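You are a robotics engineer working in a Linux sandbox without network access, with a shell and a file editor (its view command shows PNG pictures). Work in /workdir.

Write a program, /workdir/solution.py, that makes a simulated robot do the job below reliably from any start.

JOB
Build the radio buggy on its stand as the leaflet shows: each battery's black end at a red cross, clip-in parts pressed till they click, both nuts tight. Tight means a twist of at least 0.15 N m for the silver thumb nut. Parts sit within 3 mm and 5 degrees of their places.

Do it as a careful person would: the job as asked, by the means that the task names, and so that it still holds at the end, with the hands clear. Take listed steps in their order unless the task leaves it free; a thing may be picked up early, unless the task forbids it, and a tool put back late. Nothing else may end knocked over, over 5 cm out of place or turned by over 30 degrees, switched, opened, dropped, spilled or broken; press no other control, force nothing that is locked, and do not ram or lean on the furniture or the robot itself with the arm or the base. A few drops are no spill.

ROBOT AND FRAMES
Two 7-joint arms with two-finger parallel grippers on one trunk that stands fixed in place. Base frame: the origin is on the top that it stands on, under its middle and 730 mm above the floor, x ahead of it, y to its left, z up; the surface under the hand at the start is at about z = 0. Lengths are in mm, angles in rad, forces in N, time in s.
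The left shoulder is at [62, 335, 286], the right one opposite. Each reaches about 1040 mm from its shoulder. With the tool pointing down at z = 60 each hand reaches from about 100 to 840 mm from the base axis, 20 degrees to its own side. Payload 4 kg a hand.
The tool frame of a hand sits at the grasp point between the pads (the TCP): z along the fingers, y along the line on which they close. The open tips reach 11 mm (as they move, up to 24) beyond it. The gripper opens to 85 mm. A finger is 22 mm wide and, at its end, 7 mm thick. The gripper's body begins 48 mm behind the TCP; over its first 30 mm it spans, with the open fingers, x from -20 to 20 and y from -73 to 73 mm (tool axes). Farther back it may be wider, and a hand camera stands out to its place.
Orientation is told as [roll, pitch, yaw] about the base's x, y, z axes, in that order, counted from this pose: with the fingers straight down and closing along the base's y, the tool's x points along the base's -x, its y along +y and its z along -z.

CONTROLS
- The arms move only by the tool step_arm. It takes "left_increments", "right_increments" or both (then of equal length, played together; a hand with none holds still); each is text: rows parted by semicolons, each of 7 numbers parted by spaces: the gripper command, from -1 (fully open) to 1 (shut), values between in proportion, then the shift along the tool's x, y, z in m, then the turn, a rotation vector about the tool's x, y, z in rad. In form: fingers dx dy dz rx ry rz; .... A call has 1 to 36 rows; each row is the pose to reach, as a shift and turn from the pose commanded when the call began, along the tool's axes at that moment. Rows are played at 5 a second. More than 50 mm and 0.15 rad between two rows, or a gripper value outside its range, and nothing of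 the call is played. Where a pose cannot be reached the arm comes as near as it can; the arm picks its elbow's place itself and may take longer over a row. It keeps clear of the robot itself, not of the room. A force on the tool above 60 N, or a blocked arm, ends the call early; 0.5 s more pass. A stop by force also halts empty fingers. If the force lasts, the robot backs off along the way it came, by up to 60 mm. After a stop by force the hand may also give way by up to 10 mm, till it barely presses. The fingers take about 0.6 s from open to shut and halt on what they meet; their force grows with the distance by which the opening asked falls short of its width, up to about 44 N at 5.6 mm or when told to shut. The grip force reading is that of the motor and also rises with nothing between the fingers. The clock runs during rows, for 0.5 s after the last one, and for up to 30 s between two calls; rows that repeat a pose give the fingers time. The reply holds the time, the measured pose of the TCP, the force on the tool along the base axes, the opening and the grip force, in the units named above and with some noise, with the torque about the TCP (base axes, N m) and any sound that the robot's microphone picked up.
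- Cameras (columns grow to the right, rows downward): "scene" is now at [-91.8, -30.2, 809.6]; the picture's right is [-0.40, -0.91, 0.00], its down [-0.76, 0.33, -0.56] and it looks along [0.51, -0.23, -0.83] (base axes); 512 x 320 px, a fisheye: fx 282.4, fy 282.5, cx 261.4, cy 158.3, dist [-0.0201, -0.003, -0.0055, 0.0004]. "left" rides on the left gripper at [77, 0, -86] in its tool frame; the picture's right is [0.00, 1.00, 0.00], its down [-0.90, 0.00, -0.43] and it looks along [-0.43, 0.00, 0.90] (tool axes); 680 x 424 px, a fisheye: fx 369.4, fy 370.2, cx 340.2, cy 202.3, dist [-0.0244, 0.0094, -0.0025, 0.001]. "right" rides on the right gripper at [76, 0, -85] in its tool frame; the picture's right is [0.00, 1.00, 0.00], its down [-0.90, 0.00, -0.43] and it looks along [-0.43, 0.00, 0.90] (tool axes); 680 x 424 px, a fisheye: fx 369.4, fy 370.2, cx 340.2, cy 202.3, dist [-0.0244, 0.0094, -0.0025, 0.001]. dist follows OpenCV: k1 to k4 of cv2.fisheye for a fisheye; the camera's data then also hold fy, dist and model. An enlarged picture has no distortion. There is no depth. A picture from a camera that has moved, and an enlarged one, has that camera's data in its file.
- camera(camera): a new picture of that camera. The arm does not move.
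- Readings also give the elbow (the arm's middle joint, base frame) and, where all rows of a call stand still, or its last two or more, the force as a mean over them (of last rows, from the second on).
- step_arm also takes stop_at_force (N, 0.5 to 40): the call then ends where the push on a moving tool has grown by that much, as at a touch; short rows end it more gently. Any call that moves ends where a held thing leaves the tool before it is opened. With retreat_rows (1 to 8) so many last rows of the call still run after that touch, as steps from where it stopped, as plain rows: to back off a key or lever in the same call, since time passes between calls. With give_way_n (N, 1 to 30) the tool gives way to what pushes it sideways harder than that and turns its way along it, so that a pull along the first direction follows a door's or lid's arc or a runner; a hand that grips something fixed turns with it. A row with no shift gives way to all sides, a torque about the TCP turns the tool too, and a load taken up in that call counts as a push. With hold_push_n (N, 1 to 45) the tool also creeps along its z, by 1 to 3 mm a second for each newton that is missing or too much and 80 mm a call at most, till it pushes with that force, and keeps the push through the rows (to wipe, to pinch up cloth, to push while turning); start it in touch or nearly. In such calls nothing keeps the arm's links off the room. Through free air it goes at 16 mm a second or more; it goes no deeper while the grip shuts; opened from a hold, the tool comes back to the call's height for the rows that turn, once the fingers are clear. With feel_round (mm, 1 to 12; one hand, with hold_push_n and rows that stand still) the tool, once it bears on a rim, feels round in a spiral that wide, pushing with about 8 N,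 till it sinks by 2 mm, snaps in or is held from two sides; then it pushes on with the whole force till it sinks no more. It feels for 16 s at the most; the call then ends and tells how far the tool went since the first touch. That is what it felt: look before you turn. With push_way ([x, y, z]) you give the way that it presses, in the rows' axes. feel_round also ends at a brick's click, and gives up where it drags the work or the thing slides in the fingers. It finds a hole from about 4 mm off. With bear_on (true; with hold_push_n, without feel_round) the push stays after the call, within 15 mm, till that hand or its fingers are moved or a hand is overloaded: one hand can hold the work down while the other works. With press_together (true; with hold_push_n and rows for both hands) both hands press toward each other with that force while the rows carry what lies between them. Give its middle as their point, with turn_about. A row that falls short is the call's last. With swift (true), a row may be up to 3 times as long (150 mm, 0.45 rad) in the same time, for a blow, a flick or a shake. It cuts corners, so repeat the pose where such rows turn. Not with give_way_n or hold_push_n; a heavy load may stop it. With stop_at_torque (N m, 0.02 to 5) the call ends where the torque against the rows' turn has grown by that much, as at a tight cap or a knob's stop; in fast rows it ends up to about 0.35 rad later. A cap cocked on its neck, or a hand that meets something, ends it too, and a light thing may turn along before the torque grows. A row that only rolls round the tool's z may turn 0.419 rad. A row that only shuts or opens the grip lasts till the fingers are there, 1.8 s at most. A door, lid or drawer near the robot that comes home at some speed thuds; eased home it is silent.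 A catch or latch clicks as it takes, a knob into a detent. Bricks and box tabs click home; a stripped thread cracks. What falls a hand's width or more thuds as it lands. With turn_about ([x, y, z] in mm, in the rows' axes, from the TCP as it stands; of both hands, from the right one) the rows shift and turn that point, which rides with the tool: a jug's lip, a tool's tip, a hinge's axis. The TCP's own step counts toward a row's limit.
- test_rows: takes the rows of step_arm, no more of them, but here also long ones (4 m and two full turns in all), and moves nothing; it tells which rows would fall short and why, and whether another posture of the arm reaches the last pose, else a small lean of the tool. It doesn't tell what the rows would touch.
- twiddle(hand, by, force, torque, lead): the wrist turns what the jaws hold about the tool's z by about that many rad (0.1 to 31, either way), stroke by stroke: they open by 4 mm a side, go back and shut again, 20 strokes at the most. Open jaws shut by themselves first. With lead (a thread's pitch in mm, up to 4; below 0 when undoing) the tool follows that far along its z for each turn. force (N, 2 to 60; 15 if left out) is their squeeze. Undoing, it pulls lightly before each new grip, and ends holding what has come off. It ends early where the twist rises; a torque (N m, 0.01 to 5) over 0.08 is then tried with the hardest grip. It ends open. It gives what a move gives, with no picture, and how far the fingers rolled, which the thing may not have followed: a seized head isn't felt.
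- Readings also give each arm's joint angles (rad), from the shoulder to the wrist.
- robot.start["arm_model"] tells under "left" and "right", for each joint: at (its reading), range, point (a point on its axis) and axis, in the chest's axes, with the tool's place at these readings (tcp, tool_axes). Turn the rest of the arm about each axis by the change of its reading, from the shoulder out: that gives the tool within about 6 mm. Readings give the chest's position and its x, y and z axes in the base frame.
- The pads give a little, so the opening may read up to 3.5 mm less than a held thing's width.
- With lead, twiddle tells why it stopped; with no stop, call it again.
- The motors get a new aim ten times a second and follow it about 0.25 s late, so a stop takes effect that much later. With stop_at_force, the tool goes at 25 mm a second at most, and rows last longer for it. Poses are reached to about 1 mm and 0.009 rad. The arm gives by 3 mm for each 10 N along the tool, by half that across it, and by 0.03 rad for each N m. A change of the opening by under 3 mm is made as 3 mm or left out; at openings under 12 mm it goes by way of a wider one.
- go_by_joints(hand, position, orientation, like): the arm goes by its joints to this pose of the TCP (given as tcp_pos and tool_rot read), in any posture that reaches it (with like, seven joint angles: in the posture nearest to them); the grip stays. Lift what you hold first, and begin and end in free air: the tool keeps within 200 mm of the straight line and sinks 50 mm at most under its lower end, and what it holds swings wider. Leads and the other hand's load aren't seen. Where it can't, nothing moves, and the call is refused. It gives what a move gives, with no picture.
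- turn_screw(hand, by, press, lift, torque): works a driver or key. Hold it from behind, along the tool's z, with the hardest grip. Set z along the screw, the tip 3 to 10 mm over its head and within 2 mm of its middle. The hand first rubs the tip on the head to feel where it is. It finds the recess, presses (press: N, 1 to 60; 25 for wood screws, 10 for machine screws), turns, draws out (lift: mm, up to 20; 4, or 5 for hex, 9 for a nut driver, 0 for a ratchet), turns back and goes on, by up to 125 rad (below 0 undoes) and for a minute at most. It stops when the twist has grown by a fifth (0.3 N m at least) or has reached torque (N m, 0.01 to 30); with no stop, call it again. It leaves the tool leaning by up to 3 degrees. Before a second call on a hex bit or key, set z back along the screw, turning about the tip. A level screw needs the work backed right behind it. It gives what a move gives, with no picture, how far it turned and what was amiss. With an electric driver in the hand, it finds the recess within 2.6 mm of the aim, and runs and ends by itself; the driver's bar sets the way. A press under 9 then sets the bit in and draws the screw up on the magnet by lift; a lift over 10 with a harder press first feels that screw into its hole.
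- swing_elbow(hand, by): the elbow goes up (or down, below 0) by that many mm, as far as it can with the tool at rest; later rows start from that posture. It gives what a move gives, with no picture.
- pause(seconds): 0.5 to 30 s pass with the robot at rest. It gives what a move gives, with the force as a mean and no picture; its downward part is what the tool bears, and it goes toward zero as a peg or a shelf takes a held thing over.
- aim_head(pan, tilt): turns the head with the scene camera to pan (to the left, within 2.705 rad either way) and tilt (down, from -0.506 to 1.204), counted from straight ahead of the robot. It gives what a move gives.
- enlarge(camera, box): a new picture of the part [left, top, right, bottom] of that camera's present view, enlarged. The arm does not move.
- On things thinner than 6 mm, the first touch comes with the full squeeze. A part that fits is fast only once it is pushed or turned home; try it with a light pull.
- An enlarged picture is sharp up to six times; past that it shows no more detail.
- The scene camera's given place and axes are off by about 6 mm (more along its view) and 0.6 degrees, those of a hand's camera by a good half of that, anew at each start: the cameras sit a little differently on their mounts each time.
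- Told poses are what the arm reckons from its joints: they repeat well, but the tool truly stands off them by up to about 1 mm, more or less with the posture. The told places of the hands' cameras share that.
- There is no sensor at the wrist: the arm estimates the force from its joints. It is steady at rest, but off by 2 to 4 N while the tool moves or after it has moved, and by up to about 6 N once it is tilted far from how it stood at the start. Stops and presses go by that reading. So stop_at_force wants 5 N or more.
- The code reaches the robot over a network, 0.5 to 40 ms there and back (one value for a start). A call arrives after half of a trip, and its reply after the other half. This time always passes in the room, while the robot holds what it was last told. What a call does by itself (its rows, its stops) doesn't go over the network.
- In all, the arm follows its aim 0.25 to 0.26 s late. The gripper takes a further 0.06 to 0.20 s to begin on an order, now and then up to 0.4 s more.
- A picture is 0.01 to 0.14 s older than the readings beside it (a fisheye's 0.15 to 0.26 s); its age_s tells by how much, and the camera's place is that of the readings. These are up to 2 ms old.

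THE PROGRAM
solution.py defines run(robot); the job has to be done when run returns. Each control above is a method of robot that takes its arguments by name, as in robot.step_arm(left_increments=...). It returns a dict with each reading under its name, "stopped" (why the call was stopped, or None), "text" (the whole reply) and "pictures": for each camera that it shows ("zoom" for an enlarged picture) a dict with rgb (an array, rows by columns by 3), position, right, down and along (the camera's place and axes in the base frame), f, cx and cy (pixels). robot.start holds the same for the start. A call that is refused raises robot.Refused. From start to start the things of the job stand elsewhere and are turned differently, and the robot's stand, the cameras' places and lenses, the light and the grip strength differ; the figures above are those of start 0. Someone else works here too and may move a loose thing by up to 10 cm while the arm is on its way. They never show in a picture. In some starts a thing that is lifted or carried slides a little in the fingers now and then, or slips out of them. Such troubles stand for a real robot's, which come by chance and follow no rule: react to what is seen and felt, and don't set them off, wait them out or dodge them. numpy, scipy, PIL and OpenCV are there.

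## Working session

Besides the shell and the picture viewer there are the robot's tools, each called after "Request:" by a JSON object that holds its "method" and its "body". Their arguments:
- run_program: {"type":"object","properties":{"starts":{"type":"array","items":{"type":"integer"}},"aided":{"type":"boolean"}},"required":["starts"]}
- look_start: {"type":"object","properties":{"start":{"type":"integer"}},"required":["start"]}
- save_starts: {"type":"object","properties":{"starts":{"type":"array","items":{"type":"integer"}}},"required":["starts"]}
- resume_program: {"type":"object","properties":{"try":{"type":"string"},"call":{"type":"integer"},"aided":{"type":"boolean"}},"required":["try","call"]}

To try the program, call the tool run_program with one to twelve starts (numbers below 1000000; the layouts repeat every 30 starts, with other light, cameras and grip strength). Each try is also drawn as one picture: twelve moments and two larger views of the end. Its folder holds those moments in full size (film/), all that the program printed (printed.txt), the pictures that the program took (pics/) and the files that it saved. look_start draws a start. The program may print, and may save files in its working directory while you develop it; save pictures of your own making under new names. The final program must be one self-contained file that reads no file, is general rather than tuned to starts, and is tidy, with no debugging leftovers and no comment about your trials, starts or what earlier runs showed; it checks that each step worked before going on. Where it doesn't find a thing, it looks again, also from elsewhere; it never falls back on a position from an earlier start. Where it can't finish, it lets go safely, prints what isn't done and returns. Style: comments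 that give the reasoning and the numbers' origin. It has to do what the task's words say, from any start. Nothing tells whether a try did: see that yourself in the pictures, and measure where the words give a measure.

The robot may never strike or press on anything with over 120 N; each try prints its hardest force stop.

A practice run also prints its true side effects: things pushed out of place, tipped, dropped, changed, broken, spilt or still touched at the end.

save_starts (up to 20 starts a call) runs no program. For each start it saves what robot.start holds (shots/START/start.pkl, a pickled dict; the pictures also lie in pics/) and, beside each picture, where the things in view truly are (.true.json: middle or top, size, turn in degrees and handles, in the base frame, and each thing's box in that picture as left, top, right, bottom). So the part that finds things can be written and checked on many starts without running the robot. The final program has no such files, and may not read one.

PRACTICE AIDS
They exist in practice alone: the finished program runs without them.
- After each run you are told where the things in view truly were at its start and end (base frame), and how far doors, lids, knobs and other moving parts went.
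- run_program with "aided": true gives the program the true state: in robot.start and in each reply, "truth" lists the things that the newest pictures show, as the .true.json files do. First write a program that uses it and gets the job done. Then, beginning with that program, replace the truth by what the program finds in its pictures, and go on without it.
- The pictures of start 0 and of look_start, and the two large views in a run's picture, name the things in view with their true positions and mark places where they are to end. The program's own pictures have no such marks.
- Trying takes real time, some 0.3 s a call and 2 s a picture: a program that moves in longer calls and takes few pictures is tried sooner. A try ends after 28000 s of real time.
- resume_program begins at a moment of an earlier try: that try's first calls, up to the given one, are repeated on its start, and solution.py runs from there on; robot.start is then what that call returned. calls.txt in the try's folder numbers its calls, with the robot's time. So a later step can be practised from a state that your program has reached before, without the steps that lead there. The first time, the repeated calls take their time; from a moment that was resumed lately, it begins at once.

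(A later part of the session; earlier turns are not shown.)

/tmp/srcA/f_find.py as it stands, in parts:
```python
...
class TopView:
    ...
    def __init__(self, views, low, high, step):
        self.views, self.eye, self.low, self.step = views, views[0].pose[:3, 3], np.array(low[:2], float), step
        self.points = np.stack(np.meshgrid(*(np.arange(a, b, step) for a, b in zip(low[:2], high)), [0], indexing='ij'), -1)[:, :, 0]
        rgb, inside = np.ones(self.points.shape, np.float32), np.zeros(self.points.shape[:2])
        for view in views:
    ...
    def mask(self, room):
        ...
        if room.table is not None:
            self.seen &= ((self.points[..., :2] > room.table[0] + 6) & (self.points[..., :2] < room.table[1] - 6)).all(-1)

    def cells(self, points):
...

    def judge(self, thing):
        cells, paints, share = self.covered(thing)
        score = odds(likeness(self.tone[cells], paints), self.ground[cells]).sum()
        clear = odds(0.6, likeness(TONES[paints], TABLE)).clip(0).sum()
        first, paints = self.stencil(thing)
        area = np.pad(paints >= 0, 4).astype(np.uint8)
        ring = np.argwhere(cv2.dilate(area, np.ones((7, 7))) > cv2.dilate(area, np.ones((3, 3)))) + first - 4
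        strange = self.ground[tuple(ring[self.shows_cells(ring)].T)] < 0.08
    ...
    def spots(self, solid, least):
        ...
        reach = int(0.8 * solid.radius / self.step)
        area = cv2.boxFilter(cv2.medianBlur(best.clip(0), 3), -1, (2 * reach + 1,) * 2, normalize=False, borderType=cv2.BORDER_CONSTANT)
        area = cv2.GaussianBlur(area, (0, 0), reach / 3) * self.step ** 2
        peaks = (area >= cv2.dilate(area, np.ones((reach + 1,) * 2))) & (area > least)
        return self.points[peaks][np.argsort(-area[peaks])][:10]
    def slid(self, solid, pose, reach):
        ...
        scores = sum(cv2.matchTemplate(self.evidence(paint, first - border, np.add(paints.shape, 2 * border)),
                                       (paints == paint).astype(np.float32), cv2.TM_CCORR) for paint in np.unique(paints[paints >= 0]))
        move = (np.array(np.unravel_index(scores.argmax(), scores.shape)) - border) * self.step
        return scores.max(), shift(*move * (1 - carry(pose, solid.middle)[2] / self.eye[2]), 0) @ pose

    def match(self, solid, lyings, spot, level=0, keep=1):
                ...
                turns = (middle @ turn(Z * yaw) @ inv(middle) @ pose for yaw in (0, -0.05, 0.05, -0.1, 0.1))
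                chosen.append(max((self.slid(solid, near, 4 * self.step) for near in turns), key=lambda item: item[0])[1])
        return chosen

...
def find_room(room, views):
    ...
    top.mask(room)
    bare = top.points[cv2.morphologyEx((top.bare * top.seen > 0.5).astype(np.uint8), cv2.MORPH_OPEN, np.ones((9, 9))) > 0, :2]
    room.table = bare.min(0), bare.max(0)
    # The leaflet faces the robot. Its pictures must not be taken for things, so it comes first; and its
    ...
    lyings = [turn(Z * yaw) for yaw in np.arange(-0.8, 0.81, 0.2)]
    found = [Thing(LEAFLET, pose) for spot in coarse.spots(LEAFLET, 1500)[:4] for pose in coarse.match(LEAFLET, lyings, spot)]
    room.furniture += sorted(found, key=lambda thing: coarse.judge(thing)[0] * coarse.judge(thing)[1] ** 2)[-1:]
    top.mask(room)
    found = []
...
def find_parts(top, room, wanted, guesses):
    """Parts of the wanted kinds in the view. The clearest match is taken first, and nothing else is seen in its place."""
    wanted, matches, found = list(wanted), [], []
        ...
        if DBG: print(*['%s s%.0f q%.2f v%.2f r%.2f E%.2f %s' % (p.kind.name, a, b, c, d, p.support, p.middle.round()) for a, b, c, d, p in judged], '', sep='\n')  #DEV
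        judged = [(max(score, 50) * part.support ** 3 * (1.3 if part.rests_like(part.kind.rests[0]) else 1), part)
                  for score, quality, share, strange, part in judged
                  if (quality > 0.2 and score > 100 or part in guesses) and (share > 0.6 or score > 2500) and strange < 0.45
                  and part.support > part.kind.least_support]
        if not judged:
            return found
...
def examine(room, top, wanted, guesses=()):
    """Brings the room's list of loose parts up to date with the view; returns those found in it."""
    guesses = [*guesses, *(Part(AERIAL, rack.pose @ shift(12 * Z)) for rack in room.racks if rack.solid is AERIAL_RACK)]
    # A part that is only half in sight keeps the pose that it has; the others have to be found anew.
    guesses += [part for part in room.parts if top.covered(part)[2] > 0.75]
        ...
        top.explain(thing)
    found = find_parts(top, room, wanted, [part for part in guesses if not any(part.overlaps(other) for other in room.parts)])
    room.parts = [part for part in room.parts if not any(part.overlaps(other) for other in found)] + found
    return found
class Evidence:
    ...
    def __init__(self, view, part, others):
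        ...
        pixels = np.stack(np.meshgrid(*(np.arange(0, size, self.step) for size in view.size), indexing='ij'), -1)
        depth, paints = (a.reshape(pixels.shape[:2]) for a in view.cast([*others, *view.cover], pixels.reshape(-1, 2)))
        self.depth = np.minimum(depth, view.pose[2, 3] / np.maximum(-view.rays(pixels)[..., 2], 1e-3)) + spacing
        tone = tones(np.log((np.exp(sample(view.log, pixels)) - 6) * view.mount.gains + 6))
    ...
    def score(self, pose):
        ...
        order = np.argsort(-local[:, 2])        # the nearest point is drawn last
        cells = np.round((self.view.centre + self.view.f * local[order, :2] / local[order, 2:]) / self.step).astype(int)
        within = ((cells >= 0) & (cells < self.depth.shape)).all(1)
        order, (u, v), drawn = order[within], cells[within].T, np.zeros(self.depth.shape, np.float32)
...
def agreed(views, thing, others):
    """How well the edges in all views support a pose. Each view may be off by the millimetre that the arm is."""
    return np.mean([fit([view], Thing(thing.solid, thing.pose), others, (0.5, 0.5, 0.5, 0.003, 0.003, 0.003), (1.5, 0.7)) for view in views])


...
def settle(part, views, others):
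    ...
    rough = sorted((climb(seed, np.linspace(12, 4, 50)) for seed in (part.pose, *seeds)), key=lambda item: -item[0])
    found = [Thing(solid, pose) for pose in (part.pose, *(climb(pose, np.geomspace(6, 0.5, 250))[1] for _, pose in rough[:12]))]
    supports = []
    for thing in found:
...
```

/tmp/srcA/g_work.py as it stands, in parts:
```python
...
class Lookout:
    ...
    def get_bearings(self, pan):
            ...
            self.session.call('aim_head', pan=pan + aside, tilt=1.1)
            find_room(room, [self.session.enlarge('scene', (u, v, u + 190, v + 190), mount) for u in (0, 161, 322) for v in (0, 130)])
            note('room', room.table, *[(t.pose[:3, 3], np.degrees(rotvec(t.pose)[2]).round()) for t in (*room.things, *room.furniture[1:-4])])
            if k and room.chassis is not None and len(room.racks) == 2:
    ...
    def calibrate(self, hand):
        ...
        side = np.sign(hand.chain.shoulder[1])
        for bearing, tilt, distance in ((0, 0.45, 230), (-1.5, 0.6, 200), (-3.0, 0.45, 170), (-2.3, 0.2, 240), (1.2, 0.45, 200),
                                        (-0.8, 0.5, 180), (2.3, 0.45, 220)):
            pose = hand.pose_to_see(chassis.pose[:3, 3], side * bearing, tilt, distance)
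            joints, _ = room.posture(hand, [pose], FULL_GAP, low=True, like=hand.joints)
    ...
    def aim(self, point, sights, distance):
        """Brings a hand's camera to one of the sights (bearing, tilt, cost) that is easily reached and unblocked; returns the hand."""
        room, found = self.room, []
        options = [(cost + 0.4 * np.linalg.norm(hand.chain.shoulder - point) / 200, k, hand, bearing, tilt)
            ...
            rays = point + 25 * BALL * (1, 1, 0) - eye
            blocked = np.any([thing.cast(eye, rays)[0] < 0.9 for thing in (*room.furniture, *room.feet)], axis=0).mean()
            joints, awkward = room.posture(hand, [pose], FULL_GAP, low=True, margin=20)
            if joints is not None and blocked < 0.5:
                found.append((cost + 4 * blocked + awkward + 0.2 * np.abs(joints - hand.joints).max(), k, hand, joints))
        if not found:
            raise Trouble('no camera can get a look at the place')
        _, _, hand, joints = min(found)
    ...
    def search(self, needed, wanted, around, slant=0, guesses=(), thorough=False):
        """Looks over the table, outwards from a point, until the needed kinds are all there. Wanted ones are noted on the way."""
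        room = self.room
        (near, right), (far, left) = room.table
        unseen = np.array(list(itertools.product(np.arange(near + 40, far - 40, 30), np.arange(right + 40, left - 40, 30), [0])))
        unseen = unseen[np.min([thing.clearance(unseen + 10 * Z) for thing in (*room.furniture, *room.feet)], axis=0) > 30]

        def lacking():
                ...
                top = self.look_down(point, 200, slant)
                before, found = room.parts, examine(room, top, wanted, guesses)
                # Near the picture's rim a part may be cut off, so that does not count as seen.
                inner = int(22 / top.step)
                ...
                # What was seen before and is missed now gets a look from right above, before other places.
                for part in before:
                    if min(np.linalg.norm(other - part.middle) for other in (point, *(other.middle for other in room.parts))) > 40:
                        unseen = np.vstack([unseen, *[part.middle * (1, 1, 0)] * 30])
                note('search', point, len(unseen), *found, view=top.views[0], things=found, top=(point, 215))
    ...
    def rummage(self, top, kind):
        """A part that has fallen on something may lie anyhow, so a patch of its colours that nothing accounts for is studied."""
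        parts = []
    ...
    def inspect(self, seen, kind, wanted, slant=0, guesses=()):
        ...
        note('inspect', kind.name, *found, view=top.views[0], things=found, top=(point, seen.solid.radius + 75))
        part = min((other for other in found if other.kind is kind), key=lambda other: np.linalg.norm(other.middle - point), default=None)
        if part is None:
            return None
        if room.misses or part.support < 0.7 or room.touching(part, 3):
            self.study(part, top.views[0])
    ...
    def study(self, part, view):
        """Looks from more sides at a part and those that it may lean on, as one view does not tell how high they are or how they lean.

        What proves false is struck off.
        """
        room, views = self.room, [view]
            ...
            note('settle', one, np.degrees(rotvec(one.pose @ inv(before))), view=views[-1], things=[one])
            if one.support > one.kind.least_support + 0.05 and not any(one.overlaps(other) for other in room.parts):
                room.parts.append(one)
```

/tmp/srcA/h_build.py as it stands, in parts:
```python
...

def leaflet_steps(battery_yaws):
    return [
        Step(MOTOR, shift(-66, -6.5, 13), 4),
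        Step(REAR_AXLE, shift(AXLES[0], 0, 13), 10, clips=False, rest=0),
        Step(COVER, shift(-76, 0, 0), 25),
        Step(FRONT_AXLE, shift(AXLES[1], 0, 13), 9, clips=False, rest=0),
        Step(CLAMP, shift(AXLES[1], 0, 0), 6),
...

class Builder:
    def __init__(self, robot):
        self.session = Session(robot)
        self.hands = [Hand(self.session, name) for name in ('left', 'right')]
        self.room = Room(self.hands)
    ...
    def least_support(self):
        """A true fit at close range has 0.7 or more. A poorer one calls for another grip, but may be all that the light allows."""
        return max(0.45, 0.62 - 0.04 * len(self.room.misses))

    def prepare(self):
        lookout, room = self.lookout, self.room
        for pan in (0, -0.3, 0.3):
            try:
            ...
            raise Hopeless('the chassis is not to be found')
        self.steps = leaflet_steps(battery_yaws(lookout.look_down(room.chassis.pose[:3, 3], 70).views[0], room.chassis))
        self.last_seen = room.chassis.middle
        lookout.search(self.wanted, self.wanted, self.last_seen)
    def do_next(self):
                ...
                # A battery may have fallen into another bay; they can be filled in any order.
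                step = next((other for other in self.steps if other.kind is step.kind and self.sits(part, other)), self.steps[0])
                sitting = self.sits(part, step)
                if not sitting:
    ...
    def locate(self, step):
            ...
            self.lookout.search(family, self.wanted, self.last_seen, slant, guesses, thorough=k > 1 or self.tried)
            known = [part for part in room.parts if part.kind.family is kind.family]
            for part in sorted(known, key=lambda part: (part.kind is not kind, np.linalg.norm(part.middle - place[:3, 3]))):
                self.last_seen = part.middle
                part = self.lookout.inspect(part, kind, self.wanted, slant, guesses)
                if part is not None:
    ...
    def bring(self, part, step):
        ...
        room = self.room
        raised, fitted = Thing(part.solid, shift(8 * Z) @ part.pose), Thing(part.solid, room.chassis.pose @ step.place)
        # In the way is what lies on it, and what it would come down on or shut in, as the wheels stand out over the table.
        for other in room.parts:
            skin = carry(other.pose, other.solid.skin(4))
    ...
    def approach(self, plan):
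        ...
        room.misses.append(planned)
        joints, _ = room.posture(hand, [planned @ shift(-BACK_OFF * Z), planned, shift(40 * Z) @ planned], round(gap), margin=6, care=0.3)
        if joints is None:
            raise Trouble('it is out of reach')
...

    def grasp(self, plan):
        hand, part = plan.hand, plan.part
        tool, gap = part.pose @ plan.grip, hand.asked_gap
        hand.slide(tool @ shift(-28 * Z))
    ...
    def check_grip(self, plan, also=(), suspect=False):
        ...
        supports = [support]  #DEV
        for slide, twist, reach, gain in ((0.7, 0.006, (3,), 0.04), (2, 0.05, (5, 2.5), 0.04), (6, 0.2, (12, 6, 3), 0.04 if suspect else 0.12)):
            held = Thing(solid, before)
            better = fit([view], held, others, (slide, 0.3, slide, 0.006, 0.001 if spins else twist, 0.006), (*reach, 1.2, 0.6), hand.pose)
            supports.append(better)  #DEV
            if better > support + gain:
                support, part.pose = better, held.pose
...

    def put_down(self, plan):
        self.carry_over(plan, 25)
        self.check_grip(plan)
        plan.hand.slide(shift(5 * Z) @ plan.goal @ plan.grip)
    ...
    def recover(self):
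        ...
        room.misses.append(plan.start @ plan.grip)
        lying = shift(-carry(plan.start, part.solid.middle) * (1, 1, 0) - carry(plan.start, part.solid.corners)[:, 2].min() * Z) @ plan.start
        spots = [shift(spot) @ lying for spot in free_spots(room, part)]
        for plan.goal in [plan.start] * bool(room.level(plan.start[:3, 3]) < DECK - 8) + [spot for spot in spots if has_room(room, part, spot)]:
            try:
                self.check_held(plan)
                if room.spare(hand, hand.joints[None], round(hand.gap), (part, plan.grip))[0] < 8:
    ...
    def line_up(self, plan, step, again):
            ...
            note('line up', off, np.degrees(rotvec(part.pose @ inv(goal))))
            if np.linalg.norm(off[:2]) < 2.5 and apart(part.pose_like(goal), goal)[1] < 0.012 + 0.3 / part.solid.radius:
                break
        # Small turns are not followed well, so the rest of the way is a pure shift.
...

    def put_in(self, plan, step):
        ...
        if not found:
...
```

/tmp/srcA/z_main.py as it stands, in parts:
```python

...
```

```bash
cd /workdir; cat > /tmp/e.py <<'E'
exec(open('/tmp/sub.py').read())
sub('src/e_room.py','''                misses = self.room.misses if self.room else []
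                cost = base + extra + awkward + sum(1.5 for miss in misses if all(np.less(apart(tool, miss), (15, 0.35))))
''','''                missed = [all(np.less(apart(tool, miss), (15, 0.35))) for miss in self.room.misses] if self.room else []
                cost = base + extra + awkward + 1.5 * sum(missed)
''')
sub('tools/t_all.py','len(room.route(hand,j))','route(room,hand,j)')
sub('tools/t_all.py','len(room.route(hand,j,load))','route(room,hand,j,load)')
sub('tools/t_all.py','def routes(','''def route(room,hand,j,load=None):
    way=Router(room,hand,j,load).find()
    if way is None: raise Trouble('no clear way')
    return len(way)
def routes(''')
f='src/f_find.py'
sub(f,'''        self.points = np.stack(np.meshgrid(*(np.arange(a, b, step) for a, b in zip(low[:2], high)), [0], indexing='ij'), -1)[:, :, 0]
''','''        xs, ys = (np.arange(a, b, step) for a, b in zip(low[:2], high))
        self.points = np.stack(np.meshgrid(xs, ys, [0], indexing='ij'), -1)[:, :, 0]
''')
sub(f,'''            self.seen &= ((self.points[..., :2] > room.table[0] + 6) & (self.points[..., :2] < room.table[1] - 6)).all(-1)
''','''            places = self.points[..., :2]
            self.seen &= ((places > room.table[0] + 6) & (places < room.table[1] - 6)).all(-1)
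''')
sub(f,'''    def judge(self, thing):
''','''    def judge(self, thing):
        """How well the colours bear the thing out.

        Gives its score in mm2, that as a share of the best possible, the share of the thing that is in sight,
        and the share of a ring round it that nothing accounts for.
        """
''')
sub(f,'''        area = cv2.boxFilter(cv2.medianBlur(best.clip(0), 3), -1, (2 * reach + 1,) * 2, normalize=False, borderType=cv2.BORDER_CONSTANT)
''','''        area = cv2.boxFilter(cv2.medianBlur(best.clip(0), 3), -1, (2 * reach + 1,) * 2,
                             normalize=False, borderType=cv2.BORDER_CONSTANT)
''')
sub(f,'''                                       (paints == paint).astype(np.float32), cv2.TM_CCORR) for paint in np.unique(paints[paints >= 0]))
''','''                                       (paints == paint).astype(np.float32), cv2.TM_CCORR)
                     for paint in np.unique(paints[paints >= 0]))
''')
sub(f,'''                chosen.append(max((self.slid(solid, near, 4 * self.step) for near in turns), key=lambda item: item[0])[1])
''','''                finer = [self.slid(solid, near, 4 * self.step) for near in turns]
                chosen.append(max(finer, key=lambda item: item[0])[1])
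''')
sub(f,'''    bare = top.points[cv2.morphologyEx((top.bare * top.seen > 0.5).astype(np.uint8), cv2.MORPH_OPEN, np.ones((9, 9))) > 0, :2]
''','''    patches = cv2.morphologyEx((top.bare * top.seen > 0.5).astype(np.uint8), cv2.MORPH_OPEN, np.ones((9, 9)))
    bare = top.points[patches > 0, :2]
''')
sub(f,'''    found = [Thing(LEAFLET, pose) for spot in coarse.spots(LEAFLET, 1500)[:4] for pose in coarse.match(LEAFLET, lyings, spot)]
''','''    found = [Thing(LEAFLET, pose) for spot in coarse.spots(LEAFLET, 1500)[:4]
             for pose in coarse.match(LEAFLET, lyings, spot)]
''')
sub(f,'''    """Parts of the wanted kinds in the view. The clearest match is taken first, and nothing else is seen in its place."""''',
'''    """Parts of the wanted kinds in the view. The clearest match comes first; nothing else is seen in its place."""''')
sub(f,'''        judged = [(max(score, 50) * part.support ** 3 * (1.3 if part.rests_like(part.kind.rests[0]) else 1), part)
                  for score, quality, share, strange, part in judged
                  if (quality > 0.2 and score > 100 or part in guesses) and (share > 0.6 or score > 2500) and strange < 0.45
                  and part.support > part.kind.least_support]
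''','''        # Colours and edges have both to agree, and most of it has to be in sight with nothing odd round it.
        judged = [(max(score, 50) * part.support ** 3 * (1.3 if part.rests_like(part.kind.rests[0]) else 1), part)
                  for score, quality, share, strange, part in judged
                  if (quality > 0.2 and score > 100 or part in guesses) and part.support > part.kind.least_support
                  and (share > 0.6 or score > 2500) and strange < 0.45]
''')
sub(f,'''    guesses = [*guesses, *(Part(AERIAL, rack.pose @ shift(12 * Z)) for rack in room.racks if rack.solid is AERIAL_RACK)]
''','''    # Upright in its rack, the aerial shows too little of itself to be found by its colours.
    guesses = [*guesses, *(Part(AERIAL, rack.pose @ shift(12 * Z)) for rack in room.racks if rack.solid is AERIAL_RACK)]
''')
sub(f,'''    found = find_parts(top, room, wanted, [part for part in guesses if not any(part.overlaps(other) for other in room.parts)])
''','''    found = find_parts(top, room, wanted, [part for part in guesses if not any(map(part.overlaps, room.parts))])
''')
sub(f,'''        depth, paints = (a.reshape(pixels.shape[:2]) for a in view.cast([*others, *view.cover], pixels.reshape(-1, 2)))
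''','''        depth, paints = (a.reshape(pixels.shape[:2]) for a in view.cast([*others, *view.cover], pixels.reshape(-1, 2)))
''')
sub(f,'''        cells = np.round((self.view.centre + self.view.f * local[order, :2] / local[order, 2:]) / self.step).astype(int)
''','''        cells = np.round((self.view.centre + self.view.f * local[order, :2] / local[order, 2:]) / self.step).astype(int)
''')
sub(f,'''    return np.mean([fit([view], Thing(thing.solid, thing.pose), others, (0.5, 0.5, 0.5, 0.003, 0.003, 0.003), (1.5, 0.7)) for view in views])
''','''    doubt = 0.5, 0.5, 0.5, 0.003, 0.003, 0.003
    return np.mean([fit([view], Thing(thing.solid, thing.pose), others, doubt, (1.5, 0.7)) for view in views])
''')
sub(f,'''    found = [Thing(solid, pose) for pose in (part.pose, *(climb(pose, np.geomspace(6, 0.5, 250))[1] for _, pose in rough[:12]))]
''','''    fine = [climb(pose, np.geomspace(6, 0.5, 250))[1] for _, pose in rough[:12]]
    found = [Thing(solid, pose) for pose in (part.pose, *fine)]
''')

f='src/g_work.py'
sub(f,'''            find_room(room, [self.session.enlarge('scene', (u, v, u + 190, v + 190), mount) for u in (0, 161, 322) for v in (0, 130)])
''','''            # Six overlapping squares cover its picture of 512 x 320 pixels.
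            find_room(room, [self.session.enlarge('scene', (u, v, u + 190, v + 190), mount)
                             for u in (0, 161, 322) for v in (0, 130)])
''')
sub(f,'''        for bearing, tilt, distance in ((0, 0.45, 230), (-1.5, 0.6, 200), (-3.0, 0.45, 170), (-2.3, 0.2, 240), (1.2, 0.45, 200),
                                        (-0.8, 0.5, 180), (2.3, 0.45, 220)):
''','''        # Four views from different sides and distances tell the camera's offset from the chassis' place.
        for bearing, tilt, distance in ((0, 0.45, 230), (-1.5, 0.6, 200), (-3.0, 0.45, 170), (-2.3, 0.2, 240),
                                        (1.2, 0.45, 200), (-0.8, 0.5, 180), (2.3, 0.45, 220)):
''')
sub(f,'''        """Brings a hand's camera to one of the sights (bearing, tilt, cost) that is easily reached and unblocked; returns the hand."""
''','''        """Brings a hand's camera to a sight of the point that is easily reached and unblocked; returns the hand.

        sights: the bearings and tilts to choose from, each with its cost.
        """
''')
sub(f,'''            blocked = np.any([thing.cast(eye, rays)[0] < 0.9 for thing in (*room.furniture, *room.feet)], axis=0).mean()
''','''            blocked = np.any([thing.cast(eye, rays)[0] < 0.9 for thing in room.tall], axis=0).mean()
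''')
sub(f,'''                found.append((cost + 4 * blocked + awkward + 0.2 * np.abs(joints - hand.joints).max(), k, hand, joints))
''','''                cost += 4 * blocked + awkward + 0.2 * np.abs(joints - hand.joints).max()
                found.append((cost, k, hand, joints))
''')
sub(f,'''        """Looks over the table, outwards from a point, until the needed kinds are all there. Wanted ones are noted on the way."""
''','''        """Looks over the table, outwards from a point, until the needed kinds are all there.

        Wanted ones are noted on the way. thorough: also looks for a part that has fallen on other things.
        """
''')
sub(f,'''        unseen = np.array(list(itertools.product(np.arange(near + 40, far - 40, 30), np.arange(right + 40, left - 40, 30), [0])))
        unseen = unseen[np.min([thing.clearance(unseen + 10 * Z) for thing in (*room.furniture, *room.feet)], axis=0) > 30]
''','''        xs, ys = np.arange(near + 40, far - 40, 30), np.arange(right + 40, left - 40, 30)
        unseen = np.array(list(itertools.product(xs, ys, [0])))
        unseen = unseen[np.min([thing.clearance(unseen + 10 * Z) for thing in room.tall], axis=0) > 30]
''')
sub(f,'''                for part in before:
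                    if min(np.linalg.norm(other - part.middle) for other in (point, *(other.middle for other in room.parts))) > 40:
''','''                places = np.array([point, *(part.middle for part in room.parts)])
                for part in before:
                    if np.linalg.norm(places - part.middle, axis=1).min() > 40:
''')
sub(f,'''        """A part that has fallen on something may lie anyhow, so a patch of its colours that nothing accounts for is studied."""''',
'''        """A part that has fallen on something may lie anyhow, so any unexplained patch of its colours is studied."""''')
sub(f,'''        part = min((other for other in found if other.kind is kind), key=lambda other: np.linalg.norm(other.middle - point), default=None)
        if part is None:
            return None
''','''        found = [other for other in found if other.kind is kind]
        if not found:
            return None
        part = min(found, key=lambda other: np.linalg.norm(other.middle - point))
''')
sub(f,'''        """Looks from more sides at a part and those that it may lean on, as one view does not tell how high they are or how they lean.

        What proves false is struck off.
''','''        """Looks from more sides at a part and those that it may lean on; what proves false is struck off.

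        One view does not tell how high they are or how they lean.
''')
sub(f,'''            if one.support > one.kind.least_support + 0.05 and not any(one.overlaps(other) for other in room.parts):''',
'''            if one.support > one.kind.least_support + 0.05 and not any(map(one.overlaps, room.parts)):''')
f='src/e_room.py'
sub(f,'''    def level(self, point):''','''    @property
    def tall(self):
        """The things that the whole arm has to keep clear of."""
        return [*self.furniture, *self.feet]

    def level(self, point):''')
sub(f,'''        # Tall things, of which the whole arm has to keep clear: at first only the head on its pole, which leans back.''',
'''        # The only furniture known at first is the head on its pole, which leans back. Each arm stands on a foot.''')
sub(f,'things = [*self.furniture, *self.feet]','things = self.tall')
sub(f,'(*self.furniture, *self.feet, *small)','(*self.tall, *small)')
sub(f,'for thing in (*self.furniture, *self.feet):','for thing in self.tall:')
sub(f,'*room.things, *room.furniture, *room.feet,','*room.things, *room.tall,')
sub(f,'for thing in (*room.furniture, *room.feet)]','for thing in room.tall]')

f='src/h_build.py'
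sub(f,'''def leaflet_steps(battery_yaws):
''','''def leaflet_steps(battery_yaws):
    """The leaflet's steps in their order. The places follow from the seats, bays and posts of the chassis.

    The fingers have no room in the battery bays, so a battery is let go on the bay's walls and pressed in afterwards.
    """
''')
sub(f,'''        """A true fit at close range has 0.7 or more. A poorer one calls for another grip, but may be all that the light allows."""''',
'''        """A true fit at close range has 0.7 or more. A poorer one calls for another grip, unless none does better."""''')
sub(f,'''class Builder:
''','''class Builder:
    """Carries out the steps."""

''')
sub(f,'''    def prepare(self):
''','''    def prepare(self):
        """Finds the room, reads the battery bays and looks for all parts."""
''')
sub(f,'''        self.steps = leaflet_steps(battery_yaws(lookout.look_down(room.chassis.pose[:3, 3], 70).views[0], room.chassis))
''','''        bays = lookout.look_down(room.chassis.pose[:3, 3], 70).views[0]
        self.steps = leaflet_steps(battery_yaws(bays, room.chassis))
''')
sub(f,'''                step = next((other for other in self.steps if other.kind is step.kind and self.sits(part, other)), self.steps[0])
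''','''                alike = [other for other in self.steps if other.kind is step.kind]
                step = next((other for other in alike if self.sits(part, other)), alike[0])
''')
sub(f,'''            known = [part for part in room.parts if part.kind.family is kind.family]
            for part in sorted(known, key=lambda part: (part.kind is not kind, np.linalg.norm(part.middle - place[:3, 3]))):
''','''            known = [part for part in room.parts if part.kind.family is kind.family]
            known.sort(key=lambda part: (part.kind is not kind, np.linalg.norm(part.middle - place[:3, 3])))
            for part in known:
''')
sub(f,'''        raised, fitted = Thing(part.solid, shift(8 * Z) @ part.pose), Thing(part.solid, room.chassis.pose @ step.place)
        # In the way is what lies on it, and what it would come down on or shut in, as the wheels stand out over the table.
''','''        raised, fitted = Thing(part.solid, shift(8 * Z) @ part.pose), Thing(part.solid, room.chassis.pose @ step.place)
        # In the way is what lies on it, and what it would come down on or shut in: wheels stand out over the table.
''')
sub(f,'''        joints, _ = room.posture(hand, [planned @ shift(-BACK_OFF * Z), planned, shift(40 * Z) @ planned], round(gap), margin=6, care=0.3)
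''','''        poses = [planned @ shift(-BACK_OFF * Z), planned, shift(40 * Z) @ planned]
        joints, _ = room.posture(hand, poses, round(gap), margin=6, care=0.3)
''')
sub(f,'''    def grasp(self, plan):
''','''    def grasp(self, plan):
        """Closes the fingers on the part and lifts it."""
''')
sub(f,'''        for slide, twist, reach, gain in ((0.7, 0.006, (3,), 0.04), (2, 0.05, (5, 2.5), 0.04), (6, 0.2, (12, 6, 3), 0.04 if suspect else 0.12)):
            held = Thing(solid, before)
            better = fit([view], held, others, (slide, 0.3, slide, 0.006, 0.001 if spins else twist, 0.006), (*reach, 1.2, 0.6), hand.pose)
''','''        for slide, twist, reach, gain in ((0.7, 0.006, (3,), 0.04), (2, 0.05, (5, 2.5), 0.04),
                                          (6, 0.2, (12, 6, 3), 0.04 if suspect else 0.12)):
            held, doubt = Thing(solid, before), (slide, 0.3, slide, 0.006, 0.001 if spins else twist, 0.006)
            better = fit([view], held, others, doubt, (*reach, 1.2, 0.6), hand.pose)
''')
sub(f,'''    def put_down(self, plan):
''','''    def put_down(self, plan):
        """Sets the part on the table."""
''')
sub(f,'''        lying = shift(-carry(plan.start, part.solid.middle) * (1, 1, 0) - carry(plan.start, part.solid.corners)[:, 2].min() * Z) @ plan.start
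        spots = [shift(spot) @ lying for spot in free_spots(room, part)]
        for plan.goal in [plan.start] * bool(room.level(plan.start[:3, 3]) < DECK - 8) + [spot for spot in spots if has_room(room, part, spot)]:
            try:
''','''        under = np.r_[carry(plan.start, part.solid.middle)[:2], carry(plan.start, part.solid.corners)[:, 2].min()]
        goals = [shift(spot - under) @ plan.start for spot in free_spots(room, part)]
        goals = [goal for goal in goals if has_room(room, part, goal)]
        # Its old place comes first, unless that was on the buggy.
        if room.level(plan.start[:3, 3]) < DECK - 8:
            goals.insert(0, plan.start)
        for goal in goals:
            plan.goal = goal
            try:
''')
sub(f,'''            if np.linalg.norm(off[:2]) < 2.5 and apart(part.pose_like(goal), goal)[1] < 0.012 + 0.3 / part.solid.radius:
''','''            askew = apart(part.pose_like(goal), goal)[1]
            if np.linalg.norm(off[:2]) < 2.5 and askew < 0.012 + 0.3 / part.solid.radius:
''')
sub(f,'''    def put_in(self, plan, step):
''','''    def put_in(self, plan, step):
        """Sets the part into its place, and pushes it home if the grip is good for that."""
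''')
sub(f,'''                # The arm is a spring: it would jump as the fingers open. Drawing back all the way could unclip the part.
''','''                # The arm is a spring that would jump as the fingers open. Drawing back further could unclip the part.
''')
sub(f,'''        """Presses or screws home a part that has been set in its place, and checks it. seen: it has just been seen to sit there."""
''','''        """Presses or screws home a part that has been set in its place, and checks it.

        seen: it has just been seen to sit there.
        """
''')
sub(f,'''            free = free_depth(tool, skin, [0], 1.0)
            joints, cost = room.posture(other, [shift(30 * Z) @ tool, tool], 0, like=other.joints) if free > 0.5 else (None, 0)
            if joints is not None:
''','''            free = free_depth(tool, skin, [0], 1.0)
            if free <= 0.5:
                continue
            joints, cost = room.posture(other, [shift(30 * Z) @ tool, tool], 0, like=other.joints)
            if joints is not None:
''')
cut(f,'''        room, tight = self.room, 0
''','''        if not found:
            raise Trouble('no hand can stand''','''        room, tight, found = self.room, 0, []
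        # The fingers take the top 9 mm of it, which keeps them over the cabin as they turn.
        grip = shift(0, 0, 19 + tip_reach(26)) @ TOOL_DOWN
        over = shift(35 * Z) @ room.chassis.pose @ step.place @ grip
        for other, yaw in itertools.product(self.hands, STEPS[::6]):
            joints, cost = room.posture(other, [over @ turn(Z * yaw)], 40)
            if joints is not None:
                found.append((cost + 1.5 * (other is not hand), len(found), other, joints))
''')
E
python3 /tmp/e.py; for f in src/*.py; do grep -v -E '^\s*note\(|#DEV$' $f | awk -v f=$(basename $f .py | cut -c1) 'length>120 {print f, length, $0}' ; done;  grep -h 'NO\|== \|Error' /tmp/ta1.txt /tmp/ta2.txt | cut -c1-150
```

```text
f 121         if abs(thing.pose[2, 2]) < 0.7:     # on its side, a nut mirrors the ceiling in its rim and the table in its face
f 125         return (score - 0.5 * strange.sum()) * self.step ** 2, score / (clear + 1), share, strange.sum() / (len(strange) + 1)
== layout 4 [ 310. -150.   32.] 15
== layout 5 [ 310. -150.   32.] 15
  motor         [ 160. -130.] left  direct cost 4.4 ax 1 lean 60 30 route (3, 5, 'NOTE', [10, 11, 22])  9s 1s
== layout 13 [ 310. -150.   32.] 15
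== layout 14 [ 310. -150.   32.] 15
```

```bash
cd /workdir; cat > /tmp/e.py <<'E'
exec(open('/tmp/sub.py').read())
f='src/f_find.py'
sub(f,'''        if abs(thing.pose[2, 2]) < 0.7:     # on its side, a nut mirrors the ceiling in its rim and the table in its face
''','''        # On its side, a nut mirrors the ceiling in its rim and the table in its face.
        if abs(thing.pose[2, 2]) < 0.7:
''')
sub(f,'''        return (score - 0.5 * strange.sum()) * self.step ** 2, score / (clear + 1), share, strange.sum() / (len(strange) + 1)
''','''        odd = strange.sum()
        return (score - 0.5 * odd) * self.step ** 2, score / (clear + 1), share, odd / (len(strange) + 1)
''')
sub('src/b_models.py','''# Fingers on more than its top 8 mm would hit the cabin as they turn it.
''','''# It is held by its top alone, as the cabin leaves the fingers no room further down.
''')
open('/workdir/src/z_main.py','w').write('''

def run(robot):
    builder = Builder(robot)
    try:
        builder.prepare()
        while builder.steps:
            builder.do_next()
    except Exception as trouble:    # whatever it is, the hands still have to let go and get clear
        print(f'Stopped: {trouble}. Not fitted: {", ".join(kind.name for kind in builder.wanted)}.')
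    else:
        print('The buggy is built.', *builder.doubts, sep='\\n')
    try:
        builder.recover()
        builder.lookout.park()
    except (Trouble, robot.Refused) as trouble:
        print(f'The arms could not be parked: {trouble}.')
''')
E
python3 /tmp/e.py; tools/mk.sh; cat > /tmp/lint.py <<'E'
import ast,sys,builtins,collections,symtable
src=open('/workdir/solution.py').read(); tree=ast.parse(src)
loads=collections.Counter()
for n in ast.walk(tree):
    if isinstance(n,ast.Name) and isinstance(n.ctx,ast.Load): loads[n.id]+=1
    if isinstance(n,ast.Attribute) and isinstance(n.ctx,ast.Load): loads[n.attr]+=1
top=symtable.symtable(src,'s','exec')
defined={s.get_name() for s in top.get_symbols() if s.is_assigned() or s.is_imported() or s.is_namespace()}
def walk(t):
    for s in t.get_symbols():
        if s.is_global() and s.is_referenced() and s.get_name() not in defined and not hasattr(builtins,s.get_name()): print('undefined',t.get_name(),s.get_name())
    for c in t.get_children(): walk(c)
walk(top)
for n in ast.walk(tree):
    if isinstance(n,(ast.FunctionDef,ast.ClassDef)) and not loads[n.name] and not n.name.startswith('__'): print('unused def',n.name)
    if isinstance(n,ast.Attribute) and isinstance(n.ctx,ast.Store) and not loads[n.attr]: print('unused attr',n.attr)
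    if isinstance(n,ast.FunctionDef):
        st={m.id for m in ast.walk(n) if isinstance(m,ast.Name) and isinstance(m.ctx,ast.Store)}|{a.arg for a in n.args.args}
        ld={m.id for m in ast.walk(n) if isinstance(m,ast.Name) and isinstance(m.ctx,ast.Load)}
        for v in st-ld-{'_','self'}: print('unused local',n.name,v)
for d in defined:
    if not loads[d]: print('unused global',d)
E
python3 /tmp/lint.py; sleep 500;  grep -h 'NO\|== \|Error' /tmp/ta1.txt /tmp/ta2.txt | cut -c1-150
```

```text
unused def run
unused def on_level
unused local search found
unused global run
== layout 4 [ 310. -150.   32.] 15
== layout 5 [ 310. -150.   32.] 15
  motor         [ 160. -130.] left  direct cost 4.4 ax 1 lean 60 30 route (3, 5, 'NOTE', [10, 11, 22])  9s 1s
== layout 6 [ 310. -150.   32.] 15
== layout 7 [310.  50.  32.] 15
== layout 8 [310.  50.  32.] 15
== layout 9 [310.  50.  32.] 15
== layout 13 [ 310. -150.   32.] 15
== layout 14 [ 310. -150.   32.] 15
== layout 15 [ 310. -150.   32.] 15
== layout 16 [310.  50.  32.] 15
== layout 17 [ 210. -150.   32.] 15
```

```bash
cd /workdir; pkill -f t_all.py; cat > /tmp/e.py <<'E'
exec(open('/tmp/sub.py').read())
cut('src/c_vision.py','    def on_level(','    def sees(','')
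f='src/g_work.py'
sub(f,'''                before, found = room.parts, examine(room, top, wanted, guesses)
''','''                before = room.parts
                examine(room, top, wanted, guesses)
                found = [part for part in room.parts if top.covered(part)[2] > 0.5]  #DEV
''')
E
python3 /tmp/e.py; tools/mk.sh; python3 /tmp/lint.py; sed -i 's/^def DROPS(dice).*/def DROPS(dice): return {int(dice.choice([2, 4, 4])): 1, 10: 1, 14: 1}/' tools/main_fault.py; tools/mk.sh tools/main_fault.py
```

```text
unused def run
unused global run
```

Request:
{"method": "run_program", "body": {"starts": [41,77,43,46]}}

```text
start 41: the program ran to its end; ended at 2350 s after 822 calls; force stops 0; side effects: none; picture: runs/044_start41/film.png
truly, at the start (base frame, mm): geared rear axle middle [207.0, 131.0, 24.0], turned -80.0 degrees; plain front axle middle [295.0, 261.0, 24.0], turned -106.0 degrees; buggy body middle [240.0, -361.0, 16.0], turned -60.0 degrees; toy motor middle [146.0, 259.0, 8.0], turned 11.0 degrees; gearbox cover middle [459.0, 332.0, 14.0], turned -4.0 degrees; axle clamp middle [181.0, 334.0, 11.0], turned 113.0 degrees; orange battery middle [440.0, 250.0, 17.0], turned 0.0 degrees; orange battery middle [382.0, 94.0, 7.0], turned -18.0 degrees; orange battery middle [324.0, 170.0, 7.0], turned -180.0 degrees; radio receiver middle [362.0, -329.0, 9.0], turned -149.0 degrees; buggy bumper middle [396.0, -41.0, 7.0], turned -86.0 degrees; silver thumb nut middle [423.0, -155.0, 14.0], turned -149.0 degrees; silver thumb nut middle [630.0, -344.0, 14.0], turned 92.0 degrees; buggy aerial middle [450.0, -345.0, 58.0], turned -90.0 degrees; buggy wing middle [208.0, -149.0, 12.0], turned 173.0 degrees; buggy leaflet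 middle [600.0, -90.0, 133.0], turned -84.0 degrees
truly, at the end (base frame, mm): geared rear axle middle [309.0, 33.0, 45.0], turned -89.0 degrees; plain front axle middle [309.0, -131.0, 45.0], turned 90.0 degrees; buggy body middle [310.0, -59.0, 68.0], turned -90.0 degrees; toy motor middle [307.0, 17.0, 45.0], turned 30.0 degrees; gearbox cover middle [310.0, 27.0, 47.0], turned 90.0 degrees; axle clamp middle [310.0, -131.0, 44.0], turned -90.0 degrees; orange battery middle [310.0, -41.0, 39.0], turned -90.0 degrees; orange battery middle [292.0, -42.0, 39.0], turned -90.0 degrees; orange battery middle [328.0, -41.0, 39.0], turned -89.0 degrees; radio receiver middle [310.0, -87.0, 41.0], turned 90.0 degrees; buggy bumper middle [310.0, -164.0, 39.0], turned -90.0 degrees; silver thumb nut middle [310.0, -5.0, 81.0], turned 74.0 degrees; silver thumb nut middle [310.0, -109.0, 81.0], turned 164.0 degrees; buggy aerial middle [323.0, 26.0, 114.0], turned -58.0 degrees; buggy wing middle [310.0, 61.0, 65.0], turned 90.0 degrees
motor: stopped (left hand): the held thing left the tool; the commanded pose is now the measured one
gearbox cover: it has slipped out
front axle: the wing was in the way
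axle clamp: the fingers missed it
battery: the bumper was in the way
body: it has slipped out
wing: it does not go into its place
built

start 77: the program ran to its end; ended at 3062 s after 1027 calls; force stops 0; side effects: none; picture: runs/044_start77/film.png
truly, at the start (base frame, mm): geared rear axle middle [235.0, 28.0, 24.0], turned -80.0 degrees; plain front axle middle [127.0, 150.0, 24.0], turned -91.0 degrees; buggy body middle [143.0, -479.0, 16.0], turned -90.0 degrees; toy motor middle [51.0, 249.0, 8.0], turned -49.0 degrees; gearbox cover middle [214.0, 363.0, 14.0], turned -64.0 degrees; axle clamp middle [410.0, 291.0, 11.0], turned 74.0 degrees; orange battery middle [247.0, 116.0, 7.0], turned 126.0 degrees; orange battery middle [367.0, 10.0, 13.0], turned 88.0 degrees; orange battery middle [310.0, -126.0, 7.0], turned -169.0 degrees; radio receiver middle [291.0, -230.0, 9.0], turned 122.0 degrees; buggy bumper middle [-48.0, -341.0, 7.0], turned -168.0 degrees; silver thumb nut middle [340.0, -382.0, 24.0], turned 86.0 degrees; silver thumb nut middle [480.0, -479.0, 14.0], turned 63.0 degrees; buggy aerial middle [350.0, -445.0, 58.0], turned -90.0 degrees; buggy wing middle [284.0, -472.0, 12.0], turned 170.0 degrees; buggy leaflet middle [502.0, -189.0, 133.0], turned -88.0 degrees
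truly, at the end (base frame, mm): geared rear axle middle [211.0, -69.0, 45.0], turned -90.0 degrees; plain front axle middle [210.0, -232.0, 45.0], turned -90.0 degrees; buggy body middle [211.0, -160.0, 68.0], turned -90.0 degrees; toy motor middle [209.0, -84.0, 45.0], turned -90.0 degrees; gearbox cover middle [211.0, -74.0, 47.0], turned 90.0 degrees; axle clamp middle [210.0, -232.0, 44.0], turned -90.0 degrees; orange battery middle [210.0, -142.0, 39.0], turned -90.0 degrees; orange battery middle [228.0, -143.0, 39.0], turned -90.0 degrees; orange battery middle [193.0, -142.0, 39.0], turned -91.0 degrees; radio receiver middle [210.0, -188.0, 41.0], turned 90.0 degrees; buggy bumper middle [210.0, -265.0, 39.0], turned -90.0 degrees; silver thumb nut middle [211.0, -106.0, 81.0], turned -58.0 degrees; silver thumb nut middle [210.0, -210.0, 81.0], turned 134.0 degrees; buggy aerial middle [224.0, -75.0, 114.0], turned -90.0 degrees; buggy wing middle [211.0, -40.0, 65.0], turned 89.0 degrees
getting the bearings: it found no way there; nothing moved
getting the bearings: it found no way there; nothing moved
motor: it has slipped out
motor: stopped (left hand): the held thing left the tool; the commanded pose is now the measured one
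gearbox cover: it has slipped out
front axle: the receiver was in the way
body: it has slipped out
wing: it has slipped out
built

start 43: the program ran to its end; ended at 2899 s after 929 calls; force stops 0; side effects: none; picture: runs/044_start43/film.png
truly, at the start (base frame, mm): geared rear axle middle [267.0, 54.0, 24.0], turned -90.0 degrees; plain front axle middle [305.0, 173.0, 24.0], turned -100.0 degrees; buggy body middle [255.0, -476.0, 16.0], turned -120.0 degrees; toy motor middle [402.0, 298.0, 8.0], turned -78.0 degrees; gearbox cover middle [99.0, -48.0, 14.0], turned 153.0 degrees; axle clamp middle [154.0, 234.0, 11.0], turned -13.0 degrees; orange battery middle [494.0, 233.0, 7.0], turned 28.0 degrees; orange battery middle [365.0, 144.0, 7.0], turned 87.0 degrees; orange battery middle [426.0, -61.0, 7.0], turned -86.0 degrees; radio receiver middle [221.0, -98.0, 9.0], turned -165.0 degrees; buggy bumper middle [369.0, -522.0, 7.0], turned 2.0 degrees; silver thumb nut middle [416.0, -229.0, 14.0], turned 176.0 degrees; silver thumb nut middle [380.0, -369.0, 14.0], turned -87.0 degrees; buggy aerial middle [450.0, -445.0, 58.0], turned -90.0 degrees; buggy wing middle [251.0, -238.0, 12.0], turned 2.0 degrees; buggy leaflet middle [606.0, -134.0, 133.0], turned -86.0 degrees
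truly, at the end (base frame, mm): geared rear axle middle [310.0, -68.0, 45.0], turned -90.0 degrees; plain front axle middle [311.0, -232.0, 45.0], turned -90.0 degrees; buggy body middle [311.0, -159.0, 68.0], turned -89.0 degrees; toy motor middle [307.0, -84.0, 45.0], turned -88.0 degrees; gearbox cover middle [309.0, -74.0, 47.0], turned 91.0 degrees; axle clamp middle [311.0, -232.0, 44.0], turned -89.0 degrees; orange battery middle [310.0, -142.0, 39.0], turned -88.0 degrees; orange battery middle [328.0, -142.0, 39.0], turned -89.0 degrees; orange battery middle [292.0, -142.0, 39.0], turned -89.0 degrees; radio receiver middle [310.0, -188.0, 41.0], turned 91.0 degrees; buggy bumper middle [311.0, -265.0, 39.0], turned -89.0 degrees; silver thumb nut middle [310.0, -106.0, 81.0], turned 42.0 degrees; silver thumb nut middle [311.0, -210.0, 81.0], turned 150.0 degrees; buggy aerial middle [323.0, -74.0, 114.0], turned -75.0 degrees; buggy wing middle [309.0, -39.0, 65.0], turned -89.0 degrees
rear axle: the receiver was in the way
gearbox cover: it has slipped out
front axle: the wing was in the way
body: it has slipped out
wing: it has slipped out
built

start 46: the program ran to its end; ended at 1986 s after 679 calls; force stops 0; side effects: none; picture: runs/044_start46/film.png
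truly, at the start (base frame, mm): geared rear axle middle [184.0, 216.0, 24.0], turned -115.0 degrees; plain front axle middle [297.0, 374.0, 24.0], turned -97.0 degrees; buggy body middle [197.0, -260.0, 16.0], turned -87.0 degrees; toy motor middle [193.0, 83.0, 8.0], turned -124.0 degrees; gearbox cover middle [289.0, 268.0, 14.0], turned -176.0 degrees; axle clamp middle [356.0, 475.0, 11.0], turned -107.0 degrees; orange battery middle [383.0, 316.0, 7.0], turned -106.0 degrees; orange battery middle [349.0, 223.0, 7.0], turned -74.0 degrees; orange battery middle [458.0, 84.0, 7.0], turned -143.0 degrees; radio receiver middle [478.0, -384.0, 9.0], turned -38.0 degrees; buggy bumper middle [151.0, -81.0, 7.0], turned 101.0 degrees; silver thumb nut middle [550.0, -228.0, 14.0], turned -48.0 degrees; silver thumb nut middle [276.0, -282.0, 14.0], turned -55.0 degrees; buggy aerial middle [450.0, -245.0, 58.0], turned -90.0 degrees; buggy wing middle [390.0, -172.0, 12.0], turned 2.0 degrees; buggy leaflet middle [617.0, 57.0, 133.0], turned -88.0 degrees
truly, at the end (base frame, mm): geared rear axle middle [309.0, 133.0, 45.0], turned -90.0 degrees; plain front axle middle [311.0, -32.0, 45.0], turned 91.0 degrees; buggy body middle [311.0, 42.0, 68.0], turned -90.0 degrees; toy motor middle [307.0, 117.0, 45.0], turned -89.0 degrees; gearbox cover middle [309.0, 126.0, 47.0], turned 90.0 degrees; axle clamp middle [310.0, -32.0, 44.0], turned -90.0 degrees; orange battery middle [310.0, 58.0, 39.0], turned -90.0 degrees; orange battery middle [328.0, 58.0, 39.0], turned -89.0 degrees; orange battery middle [292.0, 58.0, 39.0], turned -90.0 degrees; radio receiver middle [310.0, 12.0, 41.0], turned 90.0 degrees; buggy bumper middle [311.0, -65.0, 39.0], turned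 -90.0 degrees; silver thumb nut middle [310.0, -10.0, 81.0], turned 87.0 degrees; silver thumb nut middle [310.0, 94.0, 81.0], turned 171.0 degrees; buggy aerial middle [323.0, 127.0, 114.0], turned -58.0 degrees; buggy wing middle [309.0, 161.0, 65.0], turned 90.0 degrees
axle clamp: it has slipped out
body: it has slipped out
wing: it has slipped out
built
```

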